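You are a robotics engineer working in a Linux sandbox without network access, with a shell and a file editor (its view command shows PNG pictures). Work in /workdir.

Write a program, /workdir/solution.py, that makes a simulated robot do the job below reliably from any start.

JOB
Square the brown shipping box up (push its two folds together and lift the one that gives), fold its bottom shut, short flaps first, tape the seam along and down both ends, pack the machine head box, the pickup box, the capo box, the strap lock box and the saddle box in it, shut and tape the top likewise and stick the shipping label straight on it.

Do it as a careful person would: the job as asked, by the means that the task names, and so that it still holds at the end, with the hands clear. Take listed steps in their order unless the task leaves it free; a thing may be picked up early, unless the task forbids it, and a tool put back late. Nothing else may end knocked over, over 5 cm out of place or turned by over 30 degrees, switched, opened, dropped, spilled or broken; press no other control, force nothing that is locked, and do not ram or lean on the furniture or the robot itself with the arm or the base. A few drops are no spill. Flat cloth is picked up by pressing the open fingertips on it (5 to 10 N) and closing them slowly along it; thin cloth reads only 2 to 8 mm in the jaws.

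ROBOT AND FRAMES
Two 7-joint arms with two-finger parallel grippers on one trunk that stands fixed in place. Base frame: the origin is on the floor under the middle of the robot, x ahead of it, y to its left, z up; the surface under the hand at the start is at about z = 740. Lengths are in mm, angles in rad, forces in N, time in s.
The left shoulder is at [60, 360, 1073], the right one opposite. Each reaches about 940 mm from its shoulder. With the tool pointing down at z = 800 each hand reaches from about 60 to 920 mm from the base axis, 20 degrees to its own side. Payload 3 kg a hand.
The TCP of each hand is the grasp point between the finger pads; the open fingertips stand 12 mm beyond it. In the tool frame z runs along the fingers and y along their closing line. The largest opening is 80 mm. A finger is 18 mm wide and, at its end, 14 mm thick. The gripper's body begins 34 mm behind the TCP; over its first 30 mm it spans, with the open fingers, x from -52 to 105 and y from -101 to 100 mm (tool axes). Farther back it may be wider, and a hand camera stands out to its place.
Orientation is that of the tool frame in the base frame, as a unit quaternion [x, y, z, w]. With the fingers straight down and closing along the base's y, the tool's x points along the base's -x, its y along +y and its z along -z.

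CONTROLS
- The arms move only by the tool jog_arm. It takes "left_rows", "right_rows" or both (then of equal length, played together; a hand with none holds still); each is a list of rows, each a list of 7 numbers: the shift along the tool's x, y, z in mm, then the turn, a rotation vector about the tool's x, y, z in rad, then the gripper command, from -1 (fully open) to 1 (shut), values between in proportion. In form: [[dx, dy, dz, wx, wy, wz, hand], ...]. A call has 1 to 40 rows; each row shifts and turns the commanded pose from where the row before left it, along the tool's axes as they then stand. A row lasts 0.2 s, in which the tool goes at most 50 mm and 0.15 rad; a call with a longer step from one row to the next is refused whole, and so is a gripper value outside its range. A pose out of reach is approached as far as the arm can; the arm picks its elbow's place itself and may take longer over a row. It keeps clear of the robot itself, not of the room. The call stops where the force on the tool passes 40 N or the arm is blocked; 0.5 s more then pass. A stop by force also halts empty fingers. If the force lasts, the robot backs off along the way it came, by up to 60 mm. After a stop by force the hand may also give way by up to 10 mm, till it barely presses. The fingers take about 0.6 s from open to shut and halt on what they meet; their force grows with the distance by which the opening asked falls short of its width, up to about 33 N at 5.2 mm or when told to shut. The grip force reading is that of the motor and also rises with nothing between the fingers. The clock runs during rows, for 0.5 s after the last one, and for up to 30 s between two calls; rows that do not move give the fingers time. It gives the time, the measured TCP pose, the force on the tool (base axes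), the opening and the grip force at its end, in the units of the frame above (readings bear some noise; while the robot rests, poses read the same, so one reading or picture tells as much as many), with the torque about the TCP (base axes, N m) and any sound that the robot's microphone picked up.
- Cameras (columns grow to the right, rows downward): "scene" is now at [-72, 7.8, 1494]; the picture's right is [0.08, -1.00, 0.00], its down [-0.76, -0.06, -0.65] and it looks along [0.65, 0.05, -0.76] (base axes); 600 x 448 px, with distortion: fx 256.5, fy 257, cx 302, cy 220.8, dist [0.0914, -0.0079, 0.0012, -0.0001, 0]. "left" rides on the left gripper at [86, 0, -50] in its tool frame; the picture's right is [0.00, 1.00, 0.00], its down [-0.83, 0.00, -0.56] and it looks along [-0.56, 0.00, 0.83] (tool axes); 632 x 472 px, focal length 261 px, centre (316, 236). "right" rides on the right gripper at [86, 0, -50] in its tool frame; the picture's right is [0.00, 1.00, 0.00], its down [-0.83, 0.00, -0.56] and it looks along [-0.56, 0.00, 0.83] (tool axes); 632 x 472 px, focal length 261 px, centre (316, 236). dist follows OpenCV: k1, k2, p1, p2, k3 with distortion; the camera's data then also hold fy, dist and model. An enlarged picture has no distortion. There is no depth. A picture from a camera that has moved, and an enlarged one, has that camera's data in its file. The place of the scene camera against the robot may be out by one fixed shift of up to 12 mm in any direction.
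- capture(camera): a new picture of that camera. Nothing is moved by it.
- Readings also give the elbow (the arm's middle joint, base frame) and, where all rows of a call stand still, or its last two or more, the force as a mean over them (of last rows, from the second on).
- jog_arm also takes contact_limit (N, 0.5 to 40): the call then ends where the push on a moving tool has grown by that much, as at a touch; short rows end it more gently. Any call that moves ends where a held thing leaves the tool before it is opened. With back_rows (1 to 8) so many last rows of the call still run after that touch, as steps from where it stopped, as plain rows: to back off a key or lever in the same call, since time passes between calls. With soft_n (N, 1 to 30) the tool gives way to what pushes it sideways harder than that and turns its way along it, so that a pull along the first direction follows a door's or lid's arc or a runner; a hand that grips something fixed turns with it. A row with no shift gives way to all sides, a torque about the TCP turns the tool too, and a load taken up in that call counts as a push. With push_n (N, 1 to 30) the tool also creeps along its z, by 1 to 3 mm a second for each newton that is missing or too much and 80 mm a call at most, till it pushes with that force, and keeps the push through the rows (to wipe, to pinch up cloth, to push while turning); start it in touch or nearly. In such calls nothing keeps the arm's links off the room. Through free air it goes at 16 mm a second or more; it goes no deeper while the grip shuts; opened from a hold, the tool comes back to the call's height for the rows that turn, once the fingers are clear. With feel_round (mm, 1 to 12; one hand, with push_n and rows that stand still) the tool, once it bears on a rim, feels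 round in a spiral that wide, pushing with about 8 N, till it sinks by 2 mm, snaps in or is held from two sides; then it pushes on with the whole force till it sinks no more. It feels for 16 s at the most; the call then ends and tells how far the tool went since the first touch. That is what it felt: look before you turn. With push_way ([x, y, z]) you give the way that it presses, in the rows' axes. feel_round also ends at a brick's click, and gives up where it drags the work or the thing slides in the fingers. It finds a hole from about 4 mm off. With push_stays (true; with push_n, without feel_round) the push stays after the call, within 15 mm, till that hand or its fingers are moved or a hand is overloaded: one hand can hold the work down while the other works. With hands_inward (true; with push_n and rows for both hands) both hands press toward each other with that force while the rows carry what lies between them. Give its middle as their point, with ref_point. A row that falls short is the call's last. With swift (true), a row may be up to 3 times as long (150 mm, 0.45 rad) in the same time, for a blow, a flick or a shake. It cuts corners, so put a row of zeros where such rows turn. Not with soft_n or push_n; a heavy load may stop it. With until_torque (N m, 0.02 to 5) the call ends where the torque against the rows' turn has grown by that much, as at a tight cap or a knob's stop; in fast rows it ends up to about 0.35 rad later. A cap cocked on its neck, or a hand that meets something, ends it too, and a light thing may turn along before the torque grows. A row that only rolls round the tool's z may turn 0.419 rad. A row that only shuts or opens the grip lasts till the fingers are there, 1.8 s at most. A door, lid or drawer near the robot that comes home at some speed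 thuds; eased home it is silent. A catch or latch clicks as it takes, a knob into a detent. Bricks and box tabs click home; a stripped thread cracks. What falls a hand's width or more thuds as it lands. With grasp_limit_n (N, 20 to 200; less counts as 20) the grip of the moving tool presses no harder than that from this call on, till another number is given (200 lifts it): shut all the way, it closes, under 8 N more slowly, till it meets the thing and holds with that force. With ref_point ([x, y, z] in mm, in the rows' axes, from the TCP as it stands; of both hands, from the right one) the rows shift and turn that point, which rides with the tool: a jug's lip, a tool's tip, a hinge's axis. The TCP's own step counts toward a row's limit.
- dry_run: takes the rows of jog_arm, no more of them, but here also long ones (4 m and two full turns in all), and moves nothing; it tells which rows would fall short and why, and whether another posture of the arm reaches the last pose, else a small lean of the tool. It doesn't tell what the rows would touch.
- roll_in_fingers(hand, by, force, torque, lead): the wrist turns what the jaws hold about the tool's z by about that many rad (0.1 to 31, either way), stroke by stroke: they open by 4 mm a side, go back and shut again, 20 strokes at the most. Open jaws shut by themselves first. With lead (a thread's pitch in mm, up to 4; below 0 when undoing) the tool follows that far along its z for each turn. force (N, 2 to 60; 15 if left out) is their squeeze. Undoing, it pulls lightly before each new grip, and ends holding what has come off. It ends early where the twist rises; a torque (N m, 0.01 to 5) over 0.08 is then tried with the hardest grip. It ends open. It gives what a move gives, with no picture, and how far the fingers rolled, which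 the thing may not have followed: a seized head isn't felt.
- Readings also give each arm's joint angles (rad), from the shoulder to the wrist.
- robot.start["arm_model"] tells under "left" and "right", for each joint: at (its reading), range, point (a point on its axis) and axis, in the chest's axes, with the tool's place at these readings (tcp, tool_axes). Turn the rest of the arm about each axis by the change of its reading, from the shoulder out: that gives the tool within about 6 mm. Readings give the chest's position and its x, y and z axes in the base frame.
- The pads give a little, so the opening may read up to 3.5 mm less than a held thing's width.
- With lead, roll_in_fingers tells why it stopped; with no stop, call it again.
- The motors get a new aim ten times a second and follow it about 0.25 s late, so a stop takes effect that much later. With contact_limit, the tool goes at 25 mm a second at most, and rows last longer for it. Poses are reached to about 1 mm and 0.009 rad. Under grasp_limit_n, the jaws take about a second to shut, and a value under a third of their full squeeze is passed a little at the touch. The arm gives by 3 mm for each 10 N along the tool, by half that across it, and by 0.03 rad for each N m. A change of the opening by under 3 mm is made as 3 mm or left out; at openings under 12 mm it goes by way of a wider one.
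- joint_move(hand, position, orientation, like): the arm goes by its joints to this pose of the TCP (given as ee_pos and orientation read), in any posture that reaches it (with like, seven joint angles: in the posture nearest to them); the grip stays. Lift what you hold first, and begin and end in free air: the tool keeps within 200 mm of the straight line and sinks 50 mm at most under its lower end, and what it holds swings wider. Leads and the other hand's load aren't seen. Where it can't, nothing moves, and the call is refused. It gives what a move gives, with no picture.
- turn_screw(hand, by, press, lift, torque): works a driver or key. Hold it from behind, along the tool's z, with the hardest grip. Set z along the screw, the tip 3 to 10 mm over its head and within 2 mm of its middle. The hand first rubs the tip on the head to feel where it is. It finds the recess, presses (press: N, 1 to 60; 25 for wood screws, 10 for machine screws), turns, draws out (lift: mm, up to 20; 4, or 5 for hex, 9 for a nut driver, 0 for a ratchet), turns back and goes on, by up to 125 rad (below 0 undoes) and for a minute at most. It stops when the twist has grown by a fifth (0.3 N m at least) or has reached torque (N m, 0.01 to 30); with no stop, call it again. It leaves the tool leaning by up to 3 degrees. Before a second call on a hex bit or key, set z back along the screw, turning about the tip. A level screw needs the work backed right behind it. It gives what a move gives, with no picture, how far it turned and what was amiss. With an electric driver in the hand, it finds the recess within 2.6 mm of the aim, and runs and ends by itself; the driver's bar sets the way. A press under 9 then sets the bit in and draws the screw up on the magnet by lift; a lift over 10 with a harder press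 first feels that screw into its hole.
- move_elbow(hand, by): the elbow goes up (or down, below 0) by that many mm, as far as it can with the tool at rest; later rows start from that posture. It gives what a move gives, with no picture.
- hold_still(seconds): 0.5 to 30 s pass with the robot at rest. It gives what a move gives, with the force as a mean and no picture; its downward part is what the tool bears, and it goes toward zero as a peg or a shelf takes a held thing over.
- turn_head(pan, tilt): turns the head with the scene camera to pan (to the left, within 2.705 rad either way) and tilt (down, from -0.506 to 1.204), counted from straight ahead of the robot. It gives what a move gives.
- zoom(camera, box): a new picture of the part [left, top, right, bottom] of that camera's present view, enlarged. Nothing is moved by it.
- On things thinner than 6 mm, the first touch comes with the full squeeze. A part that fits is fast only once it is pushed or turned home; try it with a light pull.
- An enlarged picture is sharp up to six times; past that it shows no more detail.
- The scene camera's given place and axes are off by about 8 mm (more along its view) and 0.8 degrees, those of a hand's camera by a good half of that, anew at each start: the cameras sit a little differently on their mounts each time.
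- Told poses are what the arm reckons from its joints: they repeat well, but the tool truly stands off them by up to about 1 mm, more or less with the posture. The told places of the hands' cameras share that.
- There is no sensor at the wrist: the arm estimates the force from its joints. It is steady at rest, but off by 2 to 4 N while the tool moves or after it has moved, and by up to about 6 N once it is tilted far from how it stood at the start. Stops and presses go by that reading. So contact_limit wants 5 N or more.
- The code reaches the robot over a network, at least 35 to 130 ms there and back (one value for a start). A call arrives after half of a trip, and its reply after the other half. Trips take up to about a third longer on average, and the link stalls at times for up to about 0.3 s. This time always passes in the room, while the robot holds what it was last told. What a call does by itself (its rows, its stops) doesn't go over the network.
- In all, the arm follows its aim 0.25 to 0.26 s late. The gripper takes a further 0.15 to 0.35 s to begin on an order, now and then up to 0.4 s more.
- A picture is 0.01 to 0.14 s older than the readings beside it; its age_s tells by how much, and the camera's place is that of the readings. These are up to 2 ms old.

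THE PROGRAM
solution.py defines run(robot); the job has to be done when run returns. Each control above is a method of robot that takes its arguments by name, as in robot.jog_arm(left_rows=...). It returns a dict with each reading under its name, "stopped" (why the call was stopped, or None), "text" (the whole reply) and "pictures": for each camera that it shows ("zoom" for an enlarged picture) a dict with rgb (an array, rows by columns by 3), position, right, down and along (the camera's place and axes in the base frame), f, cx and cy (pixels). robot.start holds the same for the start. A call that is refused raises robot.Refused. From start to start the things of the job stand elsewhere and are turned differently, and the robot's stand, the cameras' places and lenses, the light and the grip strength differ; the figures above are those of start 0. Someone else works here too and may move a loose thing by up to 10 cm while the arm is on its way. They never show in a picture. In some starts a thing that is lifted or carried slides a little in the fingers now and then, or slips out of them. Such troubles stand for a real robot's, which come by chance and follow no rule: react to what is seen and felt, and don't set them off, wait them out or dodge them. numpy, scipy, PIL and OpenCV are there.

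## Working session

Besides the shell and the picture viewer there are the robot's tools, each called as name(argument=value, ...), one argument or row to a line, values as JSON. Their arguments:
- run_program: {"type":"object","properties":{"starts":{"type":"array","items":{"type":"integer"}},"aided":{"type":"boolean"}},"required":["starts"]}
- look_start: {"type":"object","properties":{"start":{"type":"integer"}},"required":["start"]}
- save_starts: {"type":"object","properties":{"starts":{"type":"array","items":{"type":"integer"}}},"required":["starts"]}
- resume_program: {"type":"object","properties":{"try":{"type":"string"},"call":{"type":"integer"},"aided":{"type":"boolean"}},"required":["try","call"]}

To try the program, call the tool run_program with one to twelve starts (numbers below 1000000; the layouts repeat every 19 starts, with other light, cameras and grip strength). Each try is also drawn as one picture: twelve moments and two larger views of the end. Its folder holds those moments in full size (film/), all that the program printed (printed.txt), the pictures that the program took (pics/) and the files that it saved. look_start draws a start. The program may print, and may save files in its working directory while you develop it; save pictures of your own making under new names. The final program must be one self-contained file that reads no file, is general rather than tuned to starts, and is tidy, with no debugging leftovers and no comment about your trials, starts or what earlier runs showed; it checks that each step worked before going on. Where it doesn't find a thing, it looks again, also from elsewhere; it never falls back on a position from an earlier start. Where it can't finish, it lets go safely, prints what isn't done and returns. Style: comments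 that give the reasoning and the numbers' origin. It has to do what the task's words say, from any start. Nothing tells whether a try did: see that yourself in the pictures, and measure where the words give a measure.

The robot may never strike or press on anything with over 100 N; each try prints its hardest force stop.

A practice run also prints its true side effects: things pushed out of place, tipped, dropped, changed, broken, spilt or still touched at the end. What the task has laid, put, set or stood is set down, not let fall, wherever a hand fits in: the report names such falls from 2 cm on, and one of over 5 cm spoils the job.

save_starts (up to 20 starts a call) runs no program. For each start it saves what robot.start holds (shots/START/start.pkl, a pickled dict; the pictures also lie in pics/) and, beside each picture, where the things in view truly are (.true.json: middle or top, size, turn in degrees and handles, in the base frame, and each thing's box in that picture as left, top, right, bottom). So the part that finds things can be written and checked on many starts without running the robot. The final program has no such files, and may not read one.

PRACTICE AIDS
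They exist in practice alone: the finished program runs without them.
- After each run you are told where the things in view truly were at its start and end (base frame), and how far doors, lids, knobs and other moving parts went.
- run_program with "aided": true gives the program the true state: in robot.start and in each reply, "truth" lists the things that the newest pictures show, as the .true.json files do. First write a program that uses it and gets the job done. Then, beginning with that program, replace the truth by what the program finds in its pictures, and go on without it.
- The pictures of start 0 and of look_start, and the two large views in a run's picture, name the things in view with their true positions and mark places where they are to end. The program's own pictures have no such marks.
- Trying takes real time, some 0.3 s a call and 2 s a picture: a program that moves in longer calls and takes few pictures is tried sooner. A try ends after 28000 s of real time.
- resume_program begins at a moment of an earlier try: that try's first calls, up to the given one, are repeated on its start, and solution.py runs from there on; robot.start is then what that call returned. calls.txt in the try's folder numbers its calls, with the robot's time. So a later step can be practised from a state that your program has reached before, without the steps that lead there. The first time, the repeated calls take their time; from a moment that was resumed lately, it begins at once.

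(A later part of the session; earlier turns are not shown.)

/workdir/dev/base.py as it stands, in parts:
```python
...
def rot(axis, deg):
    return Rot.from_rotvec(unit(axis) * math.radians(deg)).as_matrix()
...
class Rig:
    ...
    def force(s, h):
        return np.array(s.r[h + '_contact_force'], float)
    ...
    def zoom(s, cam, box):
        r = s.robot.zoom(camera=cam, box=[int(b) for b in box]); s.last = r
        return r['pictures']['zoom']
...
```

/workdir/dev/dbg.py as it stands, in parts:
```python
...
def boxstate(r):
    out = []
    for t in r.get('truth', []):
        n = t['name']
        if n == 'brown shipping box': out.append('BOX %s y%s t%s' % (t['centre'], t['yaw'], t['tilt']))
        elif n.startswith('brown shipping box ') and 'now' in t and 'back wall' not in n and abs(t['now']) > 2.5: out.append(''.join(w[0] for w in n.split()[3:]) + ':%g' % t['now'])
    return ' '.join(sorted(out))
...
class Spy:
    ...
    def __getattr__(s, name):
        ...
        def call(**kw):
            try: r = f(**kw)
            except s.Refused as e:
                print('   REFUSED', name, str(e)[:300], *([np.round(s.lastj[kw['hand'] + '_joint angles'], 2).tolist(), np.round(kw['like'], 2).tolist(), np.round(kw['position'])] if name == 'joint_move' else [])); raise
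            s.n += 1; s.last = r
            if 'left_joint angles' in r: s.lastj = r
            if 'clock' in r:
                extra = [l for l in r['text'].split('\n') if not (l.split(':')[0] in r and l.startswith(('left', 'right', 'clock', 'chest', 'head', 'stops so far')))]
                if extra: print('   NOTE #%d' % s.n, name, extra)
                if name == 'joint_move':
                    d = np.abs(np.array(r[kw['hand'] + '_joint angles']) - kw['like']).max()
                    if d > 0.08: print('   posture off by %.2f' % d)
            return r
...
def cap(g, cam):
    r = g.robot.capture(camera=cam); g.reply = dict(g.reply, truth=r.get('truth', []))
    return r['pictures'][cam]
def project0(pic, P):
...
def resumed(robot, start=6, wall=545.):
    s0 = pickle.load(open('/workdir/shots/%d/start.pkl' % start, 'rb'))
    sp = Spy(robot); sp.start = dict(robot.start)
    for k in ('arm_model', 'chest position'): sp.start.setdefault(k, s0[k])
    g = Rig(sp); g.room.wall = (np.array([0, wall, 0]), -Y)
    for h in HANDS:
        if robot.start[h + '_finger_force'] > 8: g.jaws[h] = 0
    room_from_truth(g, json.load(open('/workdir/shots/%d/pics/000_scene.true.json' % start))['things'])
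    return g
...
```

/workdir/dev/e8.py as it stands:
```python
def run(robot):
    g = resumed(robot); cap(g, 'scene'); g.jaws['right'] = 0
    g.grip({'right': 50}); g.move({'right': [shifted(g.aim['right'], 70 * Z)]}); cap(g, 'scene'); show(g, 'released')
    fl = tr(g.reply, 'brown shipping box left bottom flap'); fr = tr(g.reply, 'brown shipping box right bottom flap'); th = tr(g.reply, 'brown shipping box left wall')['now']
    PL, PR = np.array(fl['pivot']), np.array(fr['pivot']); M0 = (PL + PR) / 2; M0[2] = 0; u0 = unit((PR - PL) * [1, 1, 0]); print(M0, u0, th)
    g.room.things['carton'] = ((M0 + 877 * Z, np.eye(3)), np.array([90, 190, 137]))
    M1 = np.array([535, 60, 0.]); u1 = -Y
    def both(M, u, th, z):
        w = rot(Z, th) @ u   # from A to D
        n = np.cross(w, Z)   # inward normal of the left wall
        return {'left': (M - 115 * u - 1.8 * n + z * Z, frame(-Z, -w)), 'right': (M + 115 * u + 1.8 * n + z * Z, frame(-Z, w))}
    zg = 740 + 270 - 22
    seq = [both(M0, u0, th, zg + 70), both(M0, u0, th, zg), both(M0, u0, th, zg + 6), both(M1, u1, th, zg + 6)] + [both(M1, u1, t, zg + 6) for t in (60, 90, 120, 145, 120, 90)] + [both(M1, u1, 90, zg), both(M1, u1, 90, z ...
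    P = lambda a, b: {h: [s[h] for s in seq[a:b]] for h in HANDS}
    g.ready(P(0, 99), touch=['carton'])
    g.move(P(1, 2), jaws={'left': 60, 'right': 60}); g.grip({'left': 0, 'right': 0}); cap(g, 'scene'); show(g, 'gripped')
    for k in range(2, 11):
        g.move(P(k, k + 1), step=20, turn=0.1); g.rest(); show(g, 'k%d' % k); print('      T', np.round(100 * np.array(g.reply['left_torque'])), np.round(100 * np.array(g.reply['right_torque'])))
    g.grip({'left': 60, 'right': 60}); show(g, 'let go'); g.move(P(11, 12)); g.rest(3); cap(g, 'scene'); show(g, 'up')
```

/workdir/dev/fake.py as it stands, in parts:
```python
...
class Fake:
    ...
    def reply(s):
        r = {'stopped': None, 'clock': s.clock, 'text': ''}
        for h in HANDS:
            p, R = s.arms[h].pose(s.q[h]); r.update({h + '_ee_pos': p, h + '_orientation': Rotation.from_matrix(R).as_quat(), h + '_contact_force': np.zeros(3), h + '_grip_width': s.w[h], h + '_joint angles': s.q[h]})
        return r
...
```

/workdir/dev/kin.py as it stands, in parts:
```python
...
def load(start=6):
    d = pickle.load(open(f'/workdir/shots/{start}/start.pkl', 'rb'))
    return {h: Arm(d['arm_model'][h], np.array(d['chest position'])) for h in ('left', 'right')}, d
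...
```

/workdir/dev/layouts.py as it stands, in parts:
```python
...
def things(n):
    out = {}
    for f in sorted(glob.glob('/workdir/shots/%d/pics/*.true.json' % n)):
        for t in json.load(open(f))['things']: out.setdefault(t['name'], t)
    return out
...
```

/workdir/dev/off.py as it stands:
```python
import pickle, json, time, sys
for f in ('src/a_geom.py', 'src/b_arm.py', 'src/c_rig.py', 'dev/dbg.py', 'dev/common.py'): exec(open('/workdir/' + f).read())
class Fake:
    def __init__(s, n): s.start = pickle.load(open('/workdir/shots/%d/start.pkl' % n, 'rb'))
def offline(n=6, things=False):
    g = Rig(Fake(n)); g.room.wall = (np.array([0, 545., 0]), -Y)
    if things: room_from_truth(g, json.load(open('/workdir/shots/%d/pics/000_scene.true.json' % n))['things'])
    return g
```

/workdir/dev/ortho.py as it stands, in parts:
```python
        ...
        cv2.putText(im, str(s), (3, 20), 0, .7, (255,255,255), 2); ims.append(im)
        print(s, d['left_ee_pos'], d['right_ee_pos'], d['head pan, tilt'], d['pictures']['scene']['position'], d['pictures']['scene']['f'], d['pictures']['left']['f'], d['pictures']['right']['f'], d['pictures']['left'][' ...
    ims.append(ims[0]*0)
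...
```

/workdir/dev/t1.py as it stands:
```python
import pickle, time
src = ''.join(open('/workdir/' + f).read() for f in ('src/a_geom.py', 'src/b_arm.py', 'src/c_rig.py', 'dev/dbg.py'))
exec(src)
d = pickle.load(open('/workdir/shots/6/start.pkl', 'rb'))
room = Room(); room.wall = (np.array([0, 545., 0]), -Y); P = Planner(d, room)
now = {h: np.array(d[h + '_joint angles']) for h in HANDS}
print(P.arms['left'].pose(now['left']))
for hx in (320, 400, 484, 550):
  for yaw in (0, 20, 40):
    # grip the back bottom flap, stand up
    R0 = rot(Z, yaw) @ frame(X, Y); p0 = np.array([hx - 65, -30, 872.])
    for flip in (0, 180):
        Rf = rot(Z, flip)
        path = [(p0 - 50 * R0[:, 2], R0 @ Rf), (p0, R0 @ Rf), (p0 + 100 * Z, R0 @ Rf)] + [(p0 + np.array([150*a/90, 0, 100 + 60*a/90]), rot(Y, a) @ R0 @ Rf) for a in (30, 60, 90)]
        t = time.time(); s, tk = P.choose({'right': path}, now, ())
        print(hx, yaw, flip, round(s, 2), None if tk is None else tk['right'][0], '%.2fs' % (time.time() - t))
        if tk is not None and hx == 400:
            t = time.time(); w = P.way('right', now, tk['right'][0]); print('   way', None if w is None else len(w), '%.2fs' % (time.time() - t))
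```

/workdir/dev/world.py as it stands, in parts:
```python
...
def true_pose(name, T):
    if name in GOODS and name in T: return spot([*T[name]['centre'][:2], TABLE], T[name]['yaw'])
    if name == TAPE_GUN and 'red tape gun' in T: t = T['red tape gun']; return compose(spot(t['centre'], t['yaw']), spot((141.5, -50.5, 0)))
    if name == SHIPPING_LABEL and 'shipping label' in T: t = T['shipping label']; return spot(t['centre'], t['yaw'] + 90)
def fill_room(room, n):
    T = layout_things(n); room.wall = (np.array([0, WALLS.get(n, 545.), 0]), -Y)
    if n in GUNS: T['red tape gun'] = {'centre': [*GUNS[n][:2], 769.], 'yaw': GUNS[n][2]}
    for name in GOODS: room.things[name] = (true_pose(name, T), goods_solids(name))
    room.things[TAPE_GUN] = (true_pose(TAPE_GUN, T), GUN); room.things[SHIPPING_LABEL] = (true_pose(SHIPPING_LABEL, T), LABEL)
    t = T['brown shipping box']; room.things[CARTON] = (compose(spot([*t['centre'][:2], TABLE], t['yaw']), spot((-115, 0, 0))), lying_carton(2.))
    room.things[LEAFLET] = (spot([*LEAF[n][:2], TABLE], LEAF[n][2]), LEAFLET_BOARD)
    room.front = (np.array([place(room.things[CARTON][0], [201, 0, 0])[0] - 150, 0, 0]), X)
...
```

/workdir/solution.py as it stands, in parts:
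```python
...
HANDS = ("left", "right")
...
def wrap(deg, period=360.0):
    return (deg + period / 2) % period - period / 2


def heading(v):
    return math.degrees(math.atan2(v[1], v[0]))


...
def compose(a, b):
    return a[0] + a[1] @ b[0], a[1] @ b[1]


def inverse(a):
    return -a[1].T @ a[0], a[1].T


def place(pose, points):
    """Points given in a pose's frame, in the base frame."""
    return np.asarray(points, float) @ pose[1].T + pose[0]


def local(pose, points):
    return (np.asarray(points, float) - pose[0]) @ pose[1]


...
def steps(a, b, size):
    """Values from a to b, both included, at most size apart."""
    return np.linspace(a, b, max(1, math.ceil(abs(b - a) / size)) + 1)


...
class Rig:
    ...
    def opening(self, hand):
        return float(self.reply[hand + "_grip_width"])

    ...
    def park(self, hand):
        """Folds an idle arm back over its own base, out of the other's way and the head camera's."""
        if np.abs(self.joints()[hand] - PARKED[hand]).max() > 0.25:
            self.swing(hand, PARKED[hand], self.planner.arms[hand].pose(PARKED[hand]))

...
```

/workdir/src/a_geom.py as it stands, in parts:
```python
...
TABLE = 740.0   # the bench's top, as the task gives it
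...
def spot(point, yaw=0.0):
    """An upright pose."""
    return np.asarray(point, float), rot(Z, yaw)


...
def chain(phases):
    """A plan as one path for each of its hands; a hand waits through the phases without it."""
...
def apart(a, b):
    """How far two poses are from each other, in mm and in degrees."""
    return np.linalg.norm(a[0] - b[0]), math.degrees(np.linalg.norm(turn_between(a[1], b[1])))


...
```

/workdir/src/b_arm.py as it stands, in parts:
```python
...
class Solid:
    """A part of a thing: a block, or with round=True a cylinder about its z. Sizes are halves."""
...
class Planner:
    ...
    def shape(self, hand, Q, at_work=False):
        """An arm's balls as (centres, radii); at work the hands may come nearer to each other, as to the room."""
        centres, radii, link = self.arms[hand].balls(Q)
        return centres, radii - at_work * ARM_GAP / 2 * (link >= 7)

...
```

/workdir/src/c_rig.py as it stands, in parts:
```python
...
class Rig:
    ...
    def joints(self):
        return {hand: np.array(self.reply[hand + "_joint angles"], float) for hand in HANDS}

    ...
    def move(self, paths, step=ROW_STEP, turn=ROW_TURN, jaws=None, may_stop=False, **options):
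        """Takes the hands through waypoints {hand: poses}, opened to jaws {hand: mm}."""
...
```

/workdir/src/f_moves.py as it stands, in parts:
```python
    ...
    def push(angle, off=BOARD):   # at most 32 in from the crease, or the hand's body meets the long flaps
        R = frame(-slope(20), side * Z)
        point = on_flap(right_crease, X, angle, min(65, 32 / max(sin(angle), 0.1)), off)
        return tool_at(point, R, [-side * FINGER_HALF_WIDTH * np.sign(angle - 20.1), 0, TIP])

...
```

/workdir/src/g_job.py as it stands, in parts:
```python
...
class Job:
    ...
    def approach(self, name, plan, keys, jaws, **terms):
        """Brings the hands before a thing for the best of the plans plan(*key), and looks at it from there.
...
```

```bash
cd /workdir; cat > src/e_sight.py <<'EOF'


# ---------------------------------------------------------------- seeing

CORNERS = np.array([(i, j, k) for i in (-1, 1) for j in (-1, 1) for k in (-1, 1)], float)


def camera_pose(picture):
    axes = np.column_stack([picture["right"], picture["down"], picture["along"]])
    return np.array(picture["position"], float), Rotation.from_matrix(axes).as_matrix()


def corners(pose, solids):
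    return np.vstack([place(compose(pose, solid.pose), CORNERS * solid.half) for solid in solids])


class Sight:
    def __init__(self, rig):
        self.rig, self.things = rig, rig.room.things
        self.lenses = rig.robot.start["pictures"]
        self.mounts = {hand: compose(inverse(rig.pose(hand)), camera_pose(self.lenses[hand])) for hand in HANDS}

    def picture(self, camera, points):
        """A camera's picture, enlarged to hold the points; None if they are not in its view."""
        lens = self.lenses[camera]
        pose = camera_pose(lens) if camera == "scene" else compose(self.rig.pose(camera), self.mounts[camera])
        points = local(pose, points)
        rays = points[points[:, 2] > 10, :2] / points[points[:, 2] > 10, 2:]
        if camera == "scene":
            rays = rays * (1 + lens["dist"][0] * (rays ** 2).sum(axis=1, keepdims=True))
        size = np.array(lens["rgb"].shape[1::-1], float)
        pixels = rays * lens["f"] + [lens["cx"], lens["cy"]]
        if np.all((pixels > 0) & (pixels < size), axis=1).sum() < 0.2 * len(points):
            return None
        low, high = np.clip(pixels, 0, size).min(axis=0), np.clip(pixels, 0, size).max(axis=0)
        half = size / 2 * np.clip(((high - low) / size).max() * 1.2 + 0.03, 1 / 6, 1)
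        middle = np.clip((low + high) / 2, half, size - half)
        box = [int(v) for v in (*(middle - half), *(middle + half))]
        return self.rig.robot.zoom(camera=camera, box=box)["pictures"]["zoom"]
EOF
cat > dev/truth.py <<'EOF'

# ---- development: aided harness
import copy, sys
FROM = None      # (run folder, step) to resume from
UNTIL = 99
SAVE = True
TRUTH = {}
def tline():
    out = []
    for n, t in TRUTH.items():
        if n == 'brown shipping box': out.append('BOX %s y%s t%s' % (t['centre'], t['yaw'], t['tilt']))
        elif n.startswith('brown shipping box ') and 'now' in t and 'back wall' not in n and abs(t['now']) > 1.5: out.append(''.join(w[0] for w in n.split()[3:]) + ':%g' % t['now'])
    return ' '.join(sorted(out))
class Spy:
    def __init__(s, robot, n=0): s.robot = robot; s.start = robot.start; s.Refused = robot.Refused; s.n = n; s.last = robot.start
    def __getattr__(s, name):
        f = getattr(s.robot, name)
        def call(**kw):
            try: r = f(**kw)
            except s.Refused as e:
                s.n += 1; print('   REFUSED', name, str(e)[:200]); raise
            s.n += 1
            for t in r.get('truth', []): TRUTH[t['name']] = t
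            if 'left_joint angles' in r:
                s.last = r
                extra = [l for l in r['text'].split('\n') if not (l.split(':')[0] in r and l.startswith(('left', 'right', 'clock', 'chest', 'head', 'stops so far')))]
                if extra: print('   NOTE #%d' % s.n, name, [e[:200] for e in extra])
                if name == 'joint_move':
                    d = np.abs(np.array(r[kw['hand'] + '_joint angles']) - kw['like']).max()
                    if d > 0.1: print('   posture off by %.2f' % d)
            return r
        return call
def plain(x):
    if isinstance(x, Solid): return {'__solid': dict(x.__dict__)}
    if isinstance(x, dict): return {k: plain(v) for k, v in x.items()}
    if isinstance(x, (list, tuple)): return type(x)(plain(v) for v in x)
    return x
def rich(x):
    if isinstance(x, dict) and '__solid' in x: s = Solid.__new__(Solid); s.__dict__.update(x['__solid']); return s
    if isinstance(x, dict): return {k: rich(v) for k, v in x.items()}
    if isinstance(x, (list, tuple)): return type(x)(rich(v) for v in x)
    return x
def true_carton(pose, shear, lying):
    """(pose, shear) of the carton by the truth, in the frame nearest to the expected one"""
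    t = TRUTH.get('brown shipping box'); w = TRUTH.get('brown shipping box left wall', {}).get('now'); b = TRUTH.get('brown shipping box back wall', {}).get('now')
    if w is None and b is not None: w = 180 - b
    if t is None: return None
    if lying: return compose(spot([*t['centre'][:2], TABLE], t['yaw']), spot((-115, 0, 0))), w or shear
    h = heading(pose[1][:, 0]); yaw = h + wrap(t['yaw'] - h, 180); R = rot(Z, yaw)
    s = shear if w is None else min((w, 180 - w), key=lambda a: abs(a - shear) + (0 if a == w else 0.01))
    if w is not None and abs(w - 90) < 15: s = w if (t['centre'][2] > 830) else 180 - w
    c = np.array([*t['centre'][:2], TABLE]); d = R @ (HALF_SHORT * rot(Z, s) @ X + BOARD / 2 * Y)
    return (min((c + d, c - d), key=lambda p: np.linalg.norm(p - pose[0])), R), s
COUNT = [0]
def record(sight, kind, name, pics, **more):
    g = sight.rig; COUNT[0] += 1
    if not SAVE: return
    pics = {c: dict(p, rgb=cv2.imencode('.png', np.ascontiguousarray(p['rgb']))[1].tobytes()) for c, p in pics.items() if p is not None}
    pickle.dump(plain(dict(kind=kind, name=name, pics=pics, things=dict(sight.things), truth=dict(TRUTH), reply={k: v for k, v in g.reply.items() if k not in ('pictures', 'truth', 'arm_model')}, call=g.robot.n, load={h: g.planner.arms[h].load for h in HANDS}, **more)), open('look_%04d.pkl' % g.robot.n, 'wb'))
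def aided_look(s, name, shape=None, value=None, **kw):
    pose, solids = s.things[name]; solids = shape(value) if shape else solids; TRUTH.clear()
    pics = {c: s.picture(c, corners(pose, solids)) for c in ('scene', 'left', 'right')}
    if name == CARTON:
        lying = corners(pose, solids)[:, 2].max() < TABLE + 100 and s.job.shear < 60
        got = true_carton(pose, value or s.job.shear, lying); new = got and got[0]
        if got and shape: value = got[1]; solids = shape(value)
    else: new = true_pose(name, TRUTH)
    record(s, 'look', name, pics, true=new, solids=solids, value=value)
    if new is None: print('   look', name, 'NOT IN TRUTH'); return value
    if name in GOODS: new = min((new, compose(new, spot((0, 0, 0), 180))), key=lambda p: apart(p, pose)[1])
    print('   look #%d %s moved %s %.1f' % (s.rig.robot.n, name, local(pose, new[0])[:2], wrap(heading(new[1][:, 0]) - heading(pose[1][:, 0]))), tline() if name == CARTON else '')
    s.things[name] = (new, solids); return value
def aided_held(s, name, hand, solids, grip):
    TRUTH.clear(); pose = compose(s.rig.pose(hand), inverse(grip))
    pics = {c: s.picture(c, corners(pose, solids)) for c in ('scene', 'left', 'right')}
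    record(s, 'held', name, pics, hand=hand, grip=grip, solids=solids)
    t = TRUTH.get('red tape gun' if name == TAPE_GUN else name)
    if t: print('   held', name, 'centre off', local(pose, t['centre']) - ([-141.5, 50.5, 0] if name == TAPE_GUN else solids[0].pose[0]), [local(pose, h) for h in t.get('handles', [])])
    return grip
def aided_survey(s):
    fill_room(s.rig.room, LAYOUT)
    for h in HANDS: s.rig.park(h)
    record(s, 'survey', None, {'scene': s.rig.robot.capture(camera='scene')['pictures']['scene']})
def aid():
    Sight.look, Sight.held, Sight.survey = aided_look, aided_held, aided_survey
def which_layout(start):
    return min(range(19), key=lambda n: np.linalg.norm(np.array(pickle.load(open('/workdir/shots/%d/start.pkl' % n, 'rb'))['right_ee_pos']) - start['right_ee_pos']))
_move = Rig.move; TRACE = [True]; PEEK = [False]
def peek(g, tag=''):
    TRUTH.clear(); g.robot.capture(camera='scene'); print('      peek #%d' % g.robot.n, tag, tline())
def traced(g, paths, *a, **k):
    try: return _move(g, paths, *a, **k)
    finally:
        if TRACE[0]:
            fr = sys._getframe(1); tag = fr.f_code.co_name
            while fr.f_code.co_name in ('grip', 'take', 'press', 'go', 'feel', 'ready', '<genexpr>'): fr = fr.f_back
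            r = g.reply; src = SOURCE[fr.f_lineno - 1].strip().replace('rig.', '')[:34]
            print('  %4.0f #%d %-34s' % (r['clock'], g.robot.n, src), ' | '.join('%s F%s d%s w%.1f' % (h[0], g.force(h), g.pose(h)[0] - g.aim[h][0], g.opening(h)) for h in HANDS if h in paths or np.linalg.norm(g.force(h)) > 5))
            if PEEK[0] and tag not in ('press', 'grip'): peek(g)
Rig.move = traced
_select = Rig.select
def told(g, plans, *a, **k):
    r = _select(g, plans, *a, **k)
    if sys._getframe(1).f_code.co_name == 'ready': print('   plan', r[1], '%.1f' % r[0])
    return r
Rig.select = told
SOURCE = open('solution.py').read().split('\n') if os.path.exists('solution.py') else []
def state(job):
    g = job.rig
    return plain(dict(n=g.robot.n, things=dict(job.things), wall=g.room.wall, front=g.room.front, aim=g.aim, jaws=g.jaws, load={h: g.planner.arms[h].load for h in HANDS}, layout=LAYOUT,
                      job={k: v for k, v in job.__dict__.items() if k not in ('rig', 'sight', 'things')}, sight={k: v for k, v in job.sight.__dict__.items() if k not in ('rig', 'things', 'job')},
                      start={k: v for k, v in g.robot.start.items() if k != 'truth'}, reply={k: v for k, v in g.reply.items() if k not in ('pictures', 'truth')}))
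def make(robot):
    global LAYOUT
    spy = Spy(robot); first = 0
    if FROM:
        st = rich(pickle.load(open(glob.glob('/workdir/runs/%03d_*/**/step_%02d.pkl' % FROM, recursive=True)[0], 'rb'))); first = FROM[1]; LAYOUT = st['layout']
        spy.start = st['start']; spy.n = st['n']
    else: LAYOUT = which_layout(robot.start)
    job = Job(spy); job.sight.job = job; g = job.rig
    if FROM:
        job.things.update(st['things']); g.room.wall, g.room.front, g.aim, g.jaws, g.reply = st['wall'], st['front'], st['aim'], st['jaws'], st['reply']
        for h in HANDS: g.planner.arms[h].load = st['load'][h]; g.planner.arms[h].opening = g.opening(h)
        job.__dict__.update(st['job']); job.sight.__dict__.update(st['sight'])
        print('resumed at clock', robot.start.get('clock'), 'saved', g.reply['clock'])
    return job, first
def before(job, i): pass
def run(robot):
    job, first = make(robot); t0 = time.time()
    for i, (what, step, *arguments) in enumerate(job.steps()):
        if i < first: continue
        pickle.dump(state(job), open('step_%02d.pkl' % i, 'wb'))
        if i > UNTIL: break
        print('== step %d at call %d, clock %.0f, real %.0f: %s' % (i, job.rig.robot.n, job.rig.reply['clock'], time.time() - t0, what)); before(job, i)
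        try: step(*arguments)
        except (Failed, robot.Refused) as e: print('FAILED', e); break
    peek(job.rig, 'end')
EOF
cat > mk.sh <<'EOF'
#!/bin/bash
# ./mk.sh 'python lines' : development build with the harness;  ./mk.sh final : the plain program
cd /workdir
if [ "$1" == final ]; then cat src/*.py > solution.py; else (cat src/*.py dev/world.py dev/truth.py; for a in "$@"; do if [ -f "$a" ]; then cat "$a"; else echo "$a"; fi; done) > solution.py; fi
python3 -m py_compile solution.py; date
EOF
mkdir -p old/dev; mv dev/e[0-9]*.py dev/base.py dev/sq.py dev/t1.py dev/x_sq.py dev/off.py dev/common.py dev/dbg.py dev/kin.py old/dev/
./mk.sh 'aid()' 'UNTIL=5' 'def before(job, i): PEEK[0] = i == 4'
```

```text
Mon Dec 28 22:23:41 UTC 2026
```

run_program(
  starts=[6],
  aided=true,
)

```text
start 6: the program ran to its end; ended at 35 s after 18 calls; force stops 1, the hardest at 49 N; side effects: none; picture: runs/051_start6/film.png
truly, at the start (base frame, mm): brown shipping box middle [535.0, 171.0, 742.0], turned -90.0 degrees; machine head box middle [726.0, 376.0, 759.0], turned -90.0 degrees; brown shipping box inside top [490.0, 171.0, 829.0], turned -90.0 degrees; pickup box middle [411.0, 440.0, 758.0], turned -83.0 degrees; capo box middle [594.0, 447.0, 754.0], turned -87.0 degrees; strap lock box middle [798.0, 248.0, 755.0], turned -62.0 degrees; saddle box middle [821.0, 36.0, 752.0], turned -68.0 degrees; shipping label middle [680.0, -380.0, 815.0], turned -90.0 degrees; brown shipping box back wall middle [535.0, -1.0, 752.0], turned to 178.0 degrees (shut 90.0, open 0.0); red tape gun middle [548.0, -216.0, 769.0], turned 2.0 degrees; brown shipping box back bottom flap middle [441.0, -1.0, 752.0], turned to 0.0 degrees (shut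 90.0, open 0.0); brown shipping box back top flap middle [629.0, -1.0, 752.0], turned to 0.0 degrees (shut 90.0, open 0.0); brown shipping box left bottom flap middle [445.0, 200.0, 749.0], turned to 0.0 degrees (shut 90.0, open 0.0); brown shipping box front bottom flap middle [441.0, 171.0, 742.0], turned to 0.0 degrees (shut 90.0, open 0.0); brown shipping box left wall middle [535.0, 200.0, 749.0], turned to 2.0 degrees (shut 90.0, open 0.0); brown shipping box front top flap middle [629.0, 171.0, 742.0], turned to 0.0 degrees (shut 90.0, open 0.0)
truly, at the end (base frame, mm): brown shipping box middle [535.0, 170.0, 742.0], turned -90.0 degrees; machine head box middle [726.0, 376.0, 759.0], turned -90.0 degrees; brown shipping box inside top [490.0, 170.0, 829.0], turned -90.0 degrees; pickup box middle [411.0, 440.0, 758.0], turned -83.0 degrees; capo box middle [594.0, 447.0, 754.0], turned -87.0 degrees; strap lock box middle [798.0, 248.0, 755.0], turned -62.0 degrees; saddle box middle [821.0, 36.0, 752.0], turned -68.0 degrees; shipping label middle [680.0, -380.0, 815.0], turned -90.0 degrees; brown shipping box left wall middle [535.0, 210.0, 786.0], turned to 28.5 degrees (shut 90.0, open 0.0); brown shipping box back wall middle [535.0, 19.0, 828.0], turned to 151.5 degrees (shut 90.0, open 0.0); brown shipping box left bottom flap middle [445.0, 210.0, 786.0], turned to 0.0 degrees (shut 90.0, open 0.0); brown shipping box left top flap middle [625.0, 210.0, 786.0], turned to 0.0 degrees (shut 90.0, open 0.0); brown shipping box right wall middle [534.0, -22.0, 783.0], turned to 28.5 degrees (shut 90.0, open 0.0); brown shipping box back top flap middle [629.0, 18.0, 828.0], turned to 0.0 degrees (shut 90.0, open 0.0); brown shipping box back bottom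 flap middle [440.0, 19.0, 827.0], turned to 0.5 degrees (shut 90.0, open 0.0); brown shipping box front bottom flap middle [441.0, 170.0, 742.0], turned to 0.0 degrees (shut 90.0, open 0.0)
truly, parts that move: brown shipping box back wall turns from 90 (shut) to 0 (open) degrees: 178 at the start, 84.8 to 178 on the way, 151.5 at the end; brown shipping box back bottom flap turns from 90 (shut) to 0 (open) degrees: 0 at the start, 0 to 0.5 on the way, 0.5 at the end; brown shipping box back top flap turns from 90 (shut) to 0 (open) degrees: 0 at the start, 0 to 0 on the way, 0 at the end; brown shipping box left bottom flap turns from 90 (shut) to 0 (open) degrees: 0 at the start, 0 to 0 on the way, 0 at the end; brown shipping box front bottom flap turns from 90 (shut) to 0 (open) degrees: 0 at the start, 0 to 0 on the way, 0 at the end; brown shipping box left wall turns from 90 (shut) to 0 (open) degrees: 2 at the start, 2 to 95.2 on the way, 28.5 at the end; brown shipping box front top flap turns from 90 (shut) to 0 (open) degrees: 0 at the start, 0 to 0 on the way, 0 at the end; brown shipping box left top flap turns from 90 (shut) to 0 (open) degrees: 0 at the start, 0 to 0 on the way, 0 at the end
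== step 0 at call 0, clock 0, real 0: find the things
== step 1 at call 4, clock 5, real 6: open the flat carton
   plan (0,) 0.6
    17 #9 key = self.ready({key: within(befo l F[-0.1 -1.  -0.7] d[-0.1  0.5  0.2] w39.9 | r F[0.4 0.  0.4] d[-0.1 -0.2 -0.2] w10.2
   look #12 carton moved [0. 0.] 0.0 BOX [535.0, 171.0, 742.0] y-90.0 t0 lw:2 rw:2
    19 #13 move(chain([over, near]))          l F[ 0.1  0.1 -1.2] d[ 0.2  0.1 -0.4] w39.9 | r F[ 1.7  0.4 -0.4] d[ 0.1 -0.7  0. ] w10.2
    22 #14 move(down, contact_limit=12)       l F[ 0.2  0.8 -0.8] d[-0.6 -0.   0.1] w39.9 | r F[ 1.3 -0.5 -0.1] d[-0.1 -0.8  0.6] w10.2
    32 #16 move(push)                         l F[ 0.1 10.1  3.1] d[0.8 3.8 1.8] w39.9 | r F[ 0.2 -4.5 12.8] d[ 0.5 -0.7  5.5] w10.2
   NOTE #17 jog_arm ['stopped in row 10 (right hand): the force on the tool passed its limit at 49 N (the readings are from after the stop); the commanded pose is now the measured one']
    34 #17 move(away)                         l F[ 0.7  0.6 -0.7] d[0. 0. 0.] w39.9 | r F[ 0.9  0.5 -1.6] d[0. 0. 0.] w10.2
FAILED stopped in row 10 (right hand): the force on the tool passed its limit at 49 N (the readings are from after the stop); the commanded pose is now the measured one
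      peek #18 end BOX [535.0, 170.0, 742.0] y-90.0 t0 lw:29.7 rw:29.7
```

```bash
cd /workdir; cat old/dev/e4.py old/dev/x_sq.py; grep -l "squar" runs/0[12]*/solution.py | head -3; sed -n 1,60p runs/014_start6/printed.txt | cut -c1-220
```

```text
def run(robot):
    g = setup(robot); cap(g, 'scene')
    square(g, np.array([535, 286, 743.6]), -Y, top=101)
    cap(g, 'scene'); f = tr(g.reply, 'brown shipping box back bottom flap'); th = tr(g.reply, 'brown shipping box left wall')['now']
    H = np.array(f['pivot'], float); print(H, th)
    g.room.things['carton'] = ((np.array([535, H[1] + 60, 790]), np.eye(3)), np.array([137, 180, 50]))
    p0 = 20
    def at(Hh, a, back=0):   # a: pitch of the flap
        R = rot(Y, a) @ frame(X, -Y)
        return Hh - (66 + back) * R[:, 2], R
    H2 = np.array([590, -30, 740 + 86 + 101 + 0.5])
    grasp = at(H - 12 * Z, p0)
    path = [shifted(grasp, -50 * X + 60 * Z), shifted(grasp, -50 * X), grasp]
    hb = H[2] - 740
    for a in (20, 30, 45, 60, 75, 90):
        h = 187 * sin(a) + hb * cos(a) + 10
        Hh = H + (H2 - H) * (a - 20) / 70; Hh[2] = 740 + h
        path.append(at(Hh, a))
    path.append(at(H2, 90))
    g.ready({'right': path}, touch=['carton'])
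    g.move({'right': path[1:3]}, jaws={'right': 60}); g.grip({'right': 0}); cap(g, 'scene'); show(g, 'gripped')
    for p in path[3:-1]: g.move({'right': [p]}, step=20, turn=0.08); show(g, 'turned', ['right'])
    g.move({'right': path[-1:]}, step=5); cap(g, 'scene'); show(g, 'stood')
    for t in g.reply['truth']:
        if 'brown' in t['name'] and 'pivot' in t and 'top' not in t['name']: print(t['name'], t['pivot'], t['axis'])
    g.room.things['carton'] = ((np.array([510, 10, 877]), np.eye(3)), np.array([90, 180, 137]))
    # left short flap, when square: hinge along x at
    Hs = H2 + np.array([-1.8 - 86, 115, -3.6])
    def push(a, r, lam, out=0):
        d = cos(a) * Z - sin(a) * Y; n = cos(a) * Y + sin(a) * Z
        R = frame(-sin(lam) * Y - cos(lam) * Z, Z)
        edge = 9 if R[:, 0] @ n < 0 else -9
        return tool_at(Hs + r * d + (3.6 + out) * n, R, [edge, 0, 12])
    pre = [push(0, 45, 70, 170), push(0, 45, 70, 0)]
    fold = {a: push(a, min(45, 32 / max(sin(a), .01)), 70) for a in range(0, 106, 5)}
    g.ready({'left': pre + list(fold.values())}, touch=['carton'])
    g.move({'left': pre[1:]}, step=10, jaws={'left': 60}); show(g, 'at flap')
    a0 = 0
    for a1 in (20, 45, 70, 90, 105):
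        g.move({'left': [fold[a] for a in range(a0, a1 + 1, 5)]}); g.rest(); show(g, 'fold %d' % a1)
        if a1 in (45, 90): cap(g, 'scene')
        if a1 in (45, 90, 105):
            g.move({'left': [fold[a] for a in range(a1, 9, -5)]}); g.rest(); show(g, 'back'); a0 = 10
        else: a0 = a1
    g.move({'left': pre[:1]}); g.rest(5); cap(g, 'scene'); cap(g, 'left'); show(g, 'away')
def setup(robot, wall=545.):
    g = Rig(Spy(robot)); g.room.wall = (np.array([0, wall, 0]), -Y)
    room_from_truth(g, robot.start['truth']); return g
def square_paths(A, u):
    """A: left fold hinge; u: from left to right"""
    e = lambda a: cos(a) * u + sin(a) * Z
    RL = frame(-e(96), -u)
    EL = A - 3.6*Z + 3.4 * Z
    def left(d): return tool_at(EL + d * u, RL, [-9, 0, 12])
    def right(th, d):
        mu = float(np.interp(th, [40, 90], [10, 40])); nr = e(mu)
        RR = frame(-e(90 + mu), nr)
        # the left wall is kept off by the block of the left hand
        keep = 0
        for bx, bz in ((-52, -45), (-52, -82), (-45, -105), (-45, -160)):
            b = place(left(0), [bx, 0, bz]) - A
            keep = max(keep, b @ u - min(b @ Z, 172 * sin(th)) * cos(th) / sin(th) + 3.6 / sin(th)) if th > 30 and (bz > -50 or th > 90) else keep
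        keep = max(keep, 3.6 * sin(th - 6) - 0.5)
        C = A + (keep + 230) * u + 172 * e(th)
        return tool_at(C + 3.6 * max(sin(mu), cos(th - 90 - mu)) * nr - d * u, RR, [-9, 0, 5])
    return left, right
def square(g, A, u, top=98):
    left, right = square_paths(A, u)
    press = [(2, -6), (2, -2), (2, 0), (2, 2), (2, 4), (3, 4), (4, 4), (5, 4), (6, 4), (6, 6), (6, 8), (6, 9), (6, 9)]
    press += [(t, np.interp(t, [6, 20, 45], [9, 3, 1.5])) for t in list(range(8, 20, 2)) + list(range(20, top + 1, 3))]
    back = [(t, np.interp(t, [35, 45, top], [-8, 0, 1])) for t in range(top - 5, 34, -5)]
    L = [shifted(left(-6), 90 * Z), shifted(left(-6), 8 * Z)] + [left(d) for t, d in press] + [left(0) for _ in back]
    R = [shifted(right(2, -6), 90 * Z), shifted(right(2, -6), 8 * Z)] + [right(t, d) for t, d in press + back]
    L += [shifted(L[-1], 120 * Z)]; R += [shifted(R[-1], 60 * Z + 20 * u)]
    g.ready({'left': L, 'right': R})
    n = 2 + len(press)
    g.move({'left': L[:n], 'right': R[:n]}, jaws={'left': 40, 'right': 10}); show(g, 'squared')
    g.move({'left': L[n:], 'right': R[n:]}); show(g, 'released')
runs/010_start6/solution.py
runs/011_start6/solution.py
runs/012_start6/solution.py
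   18 squared    l [535 297 755] F[0.7 6.  0.9] w39.9 | r [536  28 927] F[-0.3 -4.2  6.6] w10.2 BOX [536.0, 125.0, 742.0] y-90.0 t0 lw:97.5
   22 released   l [535 296 874] F[ 0.8 -0.2 -0.3] w39.9 | r [ 534 -122  911] F[ 0.7 -0.5 -0.1] w10.2 BOX [534.0, 162.0, 742.0] y-90.0 t0 lw:29.5
[484.  13. 830.] 29.5
   posture off by 0.39
   32 gripped    l [535 296 874] F[ 0.7 -0.3 -0.4] w39.9 | r [422  13 841] F[ 0.  -0.5 -3.6] w3.3 BOX [528.0, 178.0, 764.0] y-91.0 t11 bbf:-8.5 lw:14.7
   34 turned     r [422  13 921] F[ 0.8  0.6 -4.3] w3.3 BOX [501.0, 148.0, 780.0] y-91.0 t17 bbf:-2.6 lw:37.6
   35 turned     r [442   7 954] F[ 0.2 -0.1 -4. ] w3.3 BOX [496.0, 143.0, 801.0] y-91.0 t27 bbf:-2.9 lw:37.7
   36 turned     r [475  -2 992] F[-0.1 -0.7 -2.4] w3.3 BOX [488.0, 133.0, 831.0] y-91.0 t42 bbf:-2.8 lw:37.5
   38 turned     r [ 512  -12 1014] F[ 1.1 -0.7 -2.7] w3.3 BOX [484.0, 125.0, 856.0] y-91.0 t57 bbf:-2.6 lw:36.8
   39 turned     r [ 550  -21 1017] F[-0.4 -0.3 -0.9] w3.3 BOX [487.0, 118.0, 872.0] y-90.0 t72 bbf:-2.8 lw:34.9
   41 turned     r [ 590  -30 1003] F[-0.2 -0.2 -0.1] w3.3 BOX [492.0, 110.0, 880.0] y-90.0 t88 lw:34.4
   42 stood      l [535 296 874] F[ 0.1 -0.8 -0.4] w39.9 | r [591 -30 994] F[ 1.2 -1.5  4.4] w3.3 BOX [488.0, 110.0, 878.0] y-90.0 t91 lw:35.1 rw:35.1
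brown shipping box back bottom flap [591.0, -30.0, 929.0] [0.0, -1.0, 0.01]
brown shipping box right bottom flap [538.0, -76.0, 926.0] [-0.57, 0.82, 0.0]
brown shipping box back wall [588.0, -145.0, 879.0] [0.01, 0.01, 1.0]
brown shipping box right wall [489.0, -5.0, 879.0] [0.01, 0.01, 1.0]
brown shipping box left wall [589.0, 85.0, 877.0] [0.01, 0.01, 1.0]
brown shipping box left bottom flap [541.0, 156.0, 924.0] [0.57, -0.82, 0.0]
brown shipping box front bottom flap [488.0, 111.0, 929.0] [0.0, 1.0, -0.01]
Traceback (most recent call last):
  File "solution.py", line 602, in run
    g.ready({'left': pre + list(fold.values())}, touch=['carton'])
    ~~~~~~~^^^^^^^^^^^^^^^^^^^^^^^^^^^^^^^^^^^^^^^^^^^^^^^^^^^^^^^
  File "solution.py", line 442, in ready
    raise Failed("no posture serves for the " + " and ".join(paths) + " hand's path")
<run_path>.Failed: no posture serves for the left hand's path
```

View /workdir/runs/051_start6/film.png

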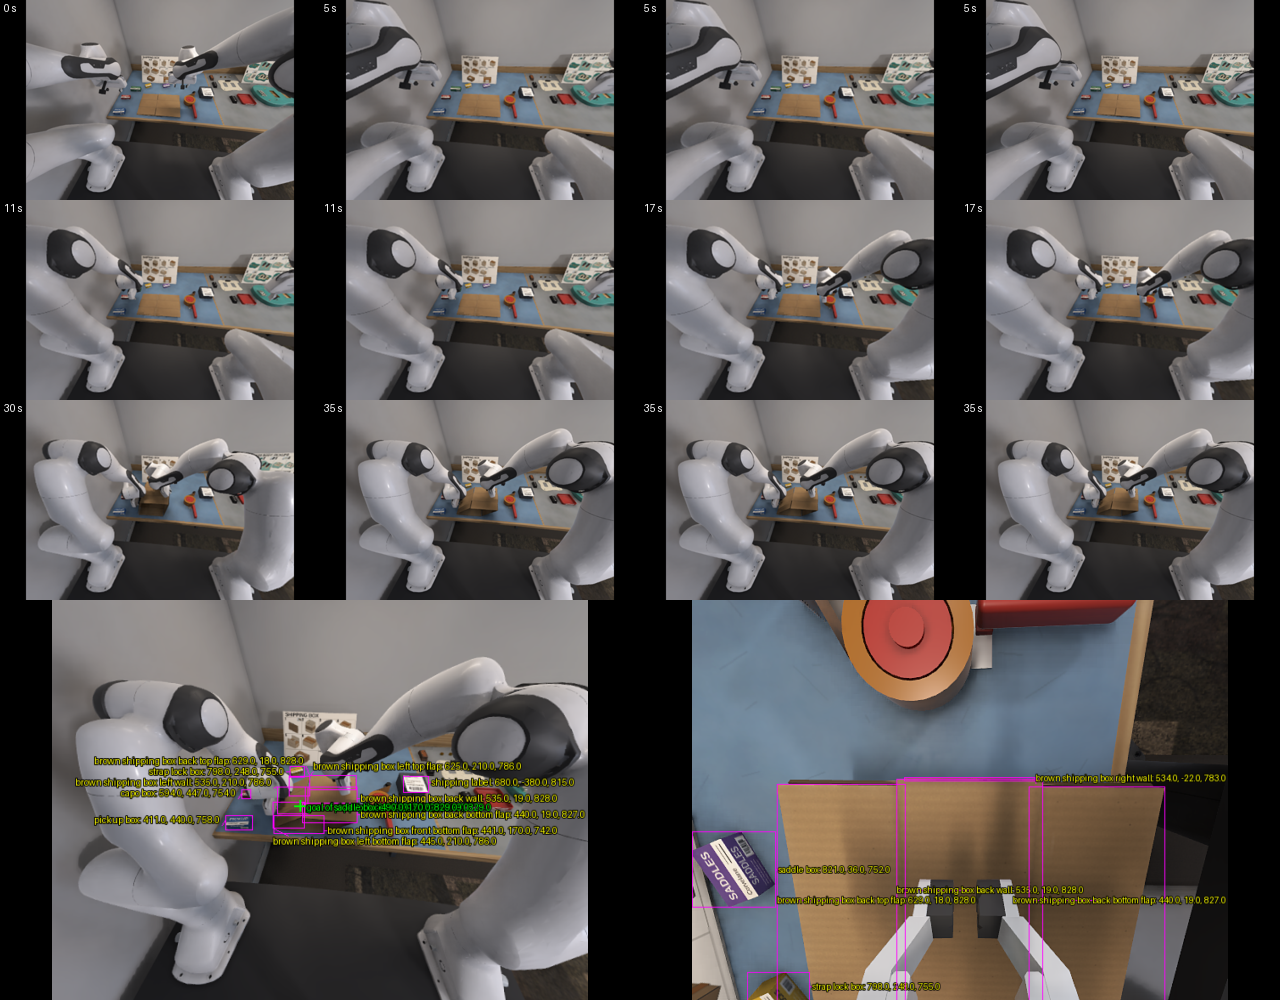

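```bash
cd /workdir; cat > /tmp/t.py <<'EOF'
def open_carton(self):
    rig = self.rig
    _, (over, near, down, push, away) = self.approach(CARTON, squaring, [(0,), (-25,), (25,)], {"left": 40, "right": 10})
    rig.move(chain([over, near])); rig.move(down, contact_limit=12)
    n = len(push['left']); part = lambda ph, a, b: {h: p[a:b] for h, p in ph.items()}
    for a, b in ((0, 12), (12, 18), (18, 28), (28, 35), (35, 39), (39, 42), (42, n)):
        rig.move(part(push, a, b)); peek(rig, str(rig.pose('right')[0]) + str(np.round(rig.joints()['right'], 2).tolist()))
    for a in range(0, 14, 2):
        rig.move(part(away, a, a + 2)); peek(rig, str(rig.pose('right')[0]) + str(np.round(rig.joints()['right'], 2).tolist())); rig.robot.capture(camera='right')
Job.open_carton = open_carton
EOF
./mk.sh 'aid()' 'UNTIL=1' 'FROM=(51,1)' /tmp/t.py; ls runs/051_start6
```

```text
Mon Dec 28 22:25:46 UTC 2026
calls.txt
film
film.png
look_0004.pkl
look_0012.pkl
pics
printed.txt
solution.py
step_00.pkl
step_01.pkl
```

resume_program(
  try="runs/051_start6",
  call=4,
  aided=true,
)

```text
start 6: the program ran to its end; ended at 43 s after 46 calls; force stops 0; side effects: none; picture: runs/052_start6/film.png
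truly, at the start (base frame, mm): brown shipping box middle [535.0, 171.0, 742.0], turned -90.0 degrees; machine head box middle [726.0, 376.0, 759.0], turned -90.0 degrees; brown shipping box inside top [490.0, 171.0, 829.0], turned -90.0 degrees; pickup box middle [411.0, 440.0, 758.0], turned -83.0 degrees; capo box middle [594.0, 447.0, 754.0], turned -87.0 degrees; strap lock box middle [798.0, 248.0, 755.0], turned -62.0 degrees; saddle box middle [821.0, 36.0, 752.0], turned -68.0 degrees; shipping label middle [680.0, -380.0, 815.0], turned -90.0 degrees; brown shipping box back wall middle [535.0, -1.0, 752.0], turned to 178.0 degrees (shut 90.0, open 0.0); red tape gun middle [548.0, -216.0, 769.0], turned 2.0 degrees; brown shipping box back bottom flap middle [441.0, -1.0, 752.0], turned to 0.0 degrees (shut 90.0, open 0.0); brown shipping box back top flap middle [629.0, -1.0, 752.0], turned to 0.0 degrees (shut 90.0, open 0.0); brown shipping box left bottom flap middle [445.0, 200.0, 749.0], turned to 0.0 degrees (shut 90.0, open 0.0); brown shipping box front bottom flap middle [441.0, 171.0, 742.0], turned to 0.0 degrees (shut 90.0, open 0.0); brown shipping box left wall middle [535.0, 200.0, 749.0], turned to 2.0 degrees (shut 90.0, open 0.0); brown shipping box front top flap middle [629.0, 171.0, 742.0], turned to 0.0 degrees (shut 90.0, open 0.0)
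truly, at the end (base frame, mm): brown shipping box middle [532.0, 170.0, 742.0], turned -89.0 degrees; machine head box middle [726.0, 376.0, 759.0], turned -90.0 degrees; brown shipping box inside top [487.0, 170.0, 829.0], turned -89.0 degrees; pickup box middle [411.0, 440.0, 758.0], turned -83.0 degrees; capo box middle [594.0, 447.0, 754.0], turned -87.0 degrees; strap lock box middle [798.0, 248.0, 755.0], turned -62.0 degrees; saddle box middle [821.0, 36.0, 752.0], turned -68.0 degrees; shipping label middle [680.0, -380.0, 815.0], turned -90.0 degrees; brown shipping box left wall middle [531.0, 211.0, 787.0], turned to 28.9 degrees (shut 90.0, open 0.0); brown shipping box left top flap middle [622.0, 212.0, 787.0], turned to 0.0 degrees (shut 90.0, open 0.0); brown shipping box left bottom flap middle [441.0, 210.0, 787.0], turned to 0.0 degrees (shut 90.0, open 0.0); brown shipping box right wall middle [534.0, -21.0, 784.0], turned to 28.9 degrees (shut 90.0, open 0.0); brown shipping box back wall middle [533.0, 20.0, 829.0], turned to 151.1 degrees (shut 90.0, open 0.0); red tape gun middle [548.0, -216.0, 769.0], turned 2.0 degrees; brown shipping box right bottom flap middle [443.0, -22.0, 783.0], turned to -0.0 degrees (shut 90.0, open 0.0); brown shipping box right top flap middle [624.0, -20.0, 783.0], turned to -0.0 degrees (shut 90.0, open 0.0)
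truly, parts that move: brown shipping box back wall turns from 90 (shut) to 0 (open) degrees: 178 at the start, 85 to 178 on the way, 151.1 at the end; brown shipping box back bottom flap turns from 90 (shut) to 0 (open) degrees: 0 at the start, 0 to 0.7 on the way, 0.7 at the end; brown shipping box back top flap turns from 90 (shut) to 0 (open) degrees: 0 at the start, 0 to 0 on the way, 0 at the end; brown shipping box left bottom flap turns from 90 (shut) to 0 (open) degrees: 0 at the start, 0 to 0 on the way, 0 at the end; brown shipping box front bottom flap turns from 90 (shut) to 0 (open) degrees: 0 at the start, 0 to 0 on the way, 0 at the end; brown shipping box left wall turns from 90 (shut) to 0 (open) degrees: 2 at the start, 2 to 95 on the way, 28.9 at the end; brown shipping box front top flap turns from 90 (shut) to 0 (open) degrees: 0 at the start, 0 to 0 on the way, 0 at the end; brown shipping box left top flap turns from 90 (shut) to 0 (open) degrees: 0 at the start, 0 to 0 on the way, 0 at the end
.43, -0.54] BOX [536.0, 158.0, 744.0] y-90.0 t1 lw:71.7 rw:71.7
    33 #25 move(part(push, a, b)); peek(rig,  l F[1.1 9.1 6.3] d[1.8 3.5 3.2] w39.9 | r F[ 1.8 -5.   3.4] d[ 0.6 -2.   2. ] w10.2
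      peek #26 [535.6   7.3 928.9][0.59, 0.64, 0.28, 1.54, -0.59, 1.58, -0.53] BOX [536.0, 142.0, 742.0] y-90.0 t0 lw:84.1 rw:84.1
    35 #27 move(part(push, a, b)); peek(rig,  l F[ 1.  10.9  3.3] d[0.8 4.5 2. ] w39.9 | r F[ 1.8 -4.2 10.7] d[ 1.  -0.   5.2] w10.2
      peek #28 [536.   28.6 929.3][0.62, 0.7, 0.28, 1.44, -0.59, 1.62, -0.52] BOX [536.0, 130.0, 742.0] y-90.0 t0 lw:95 rw:95
    36 #29 move(part(away, a, a + 2)); peek(r l F[ 0.3 -0.2 -0.3] d[ 0.   0.5 -0.2] w39.9 | r F[1.9 1.1 5.1] d[1.  1.2 3. ] w10.2
      peek #30 [536.   13.7 930. ][0.6, 0.65, 0.28, 1.51, -0.59, 1.59, -0.52] BOX [536.0, 130.0, 742.0] y-90.0 t0 lw:90 rw:90
    37 #32 move(part(away, a, a + 2)); peek(r l F[ 0.3  0.3 -0.4] d[-0.2  0.5 -0.1] w39.9 | r F[ 0.8 -1.5  9.9] d[1.1 0.6 4.3] w10.2
      peek #33 [536.1  -7.2 928.5][0.53, 0.56, 0.29, 1.66, -0.56, 1.45, -0.55] BOX [536.0, 130.0, 742.0] y-90.0 t0 lw:83.5 rw:83.5
    38 #35 move(part(away, a, a + 2)); peek(r l F[ 0.1  0.4 -0.1] d[-0.3  0.5  0. ] w39.9 | r F[ 1.3 -4.7 17.6] d[1.2 0.2 8.9] w10.2
      peek #36 [536.2 -26.6 925. ][0.46, 0.48, 0.3, 1.79, -0.52, 1.3, -0.57] BOX [536.0, 130.0, 742.0] y-90.0 t0 lw:77.3 rw:77.3
    39 #38 move(part(away, a, a + 2)); peek(r l F[ 0.9  3.5 -1.3] d[ 0.   2.2 -0.1] w40.3 | r F[ 0.1 -2.3  2. ] d[ 0.3 -0.4 -0.1] w10.2
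      peek #39 [535.3 -43.1 902.9][0.39, 0.44, 0.31, 1.91, -0.48, 1.13, -0.6] BOX [532.0, 171.0, 742.0] y-89.0 t0 lw:56.6 rw:56.6
    40 #41 move(part(away, a, a + 2)); peek(r l F[ 1.1  4.4 -1.2] d[ 0.1  2.1 -0.1] w40.3 | r F[ 1.1 -3.8  4.1] d[-0.  -1.2  1. ] w10.2
      peek #42 [535.  -64.5 886.2][0.32, 0.39, 0.31, 2.04, -0.44, 0.95, -0.65] BOX [532.0, 172.0, 742.0] y-89.0 t0 lw:47.4 rw:47.4
    41 #44 move(part(away, a, a + 2)); peek(r l F[-0.1  1.9  0.8] d[0.  0.5 0. ] w39.9 | r F[1.  0.4 0.7] d[-0.1  0.2 -0.9] w10.2
      peek #45 [534.9 -88.1 862.4][0.24, 0.38, 0.32, 2.15, -0.4, 0.77, -0.72] BOX [532.0, 171.0, 742.0] y-89.0 t0 lw:36.9 rw:36.9
    43 #47 move(part(away, a, a + 2)); peek(r l F[-0.4  0.1 -0.6] d[-0.7  0.7 -0.5] w39.9 | r F[ 0.4  0.6 -1.8] d[-0.1 -0.4 -0.4] w10.2
      peek #48 [ 534.9 -121.6  911.1][0.17, 0.23, 0.33, 2.21, -0.32, 0.82, -0.84] BOX [532.0, 170.0, 742.0] y-89.0 t0 lw:28.9 rw:28.9
      peek #50 end BOX [532.0, 170.0, 742.0] y-89.0 t0 lw:28.9 rw:28.9
```

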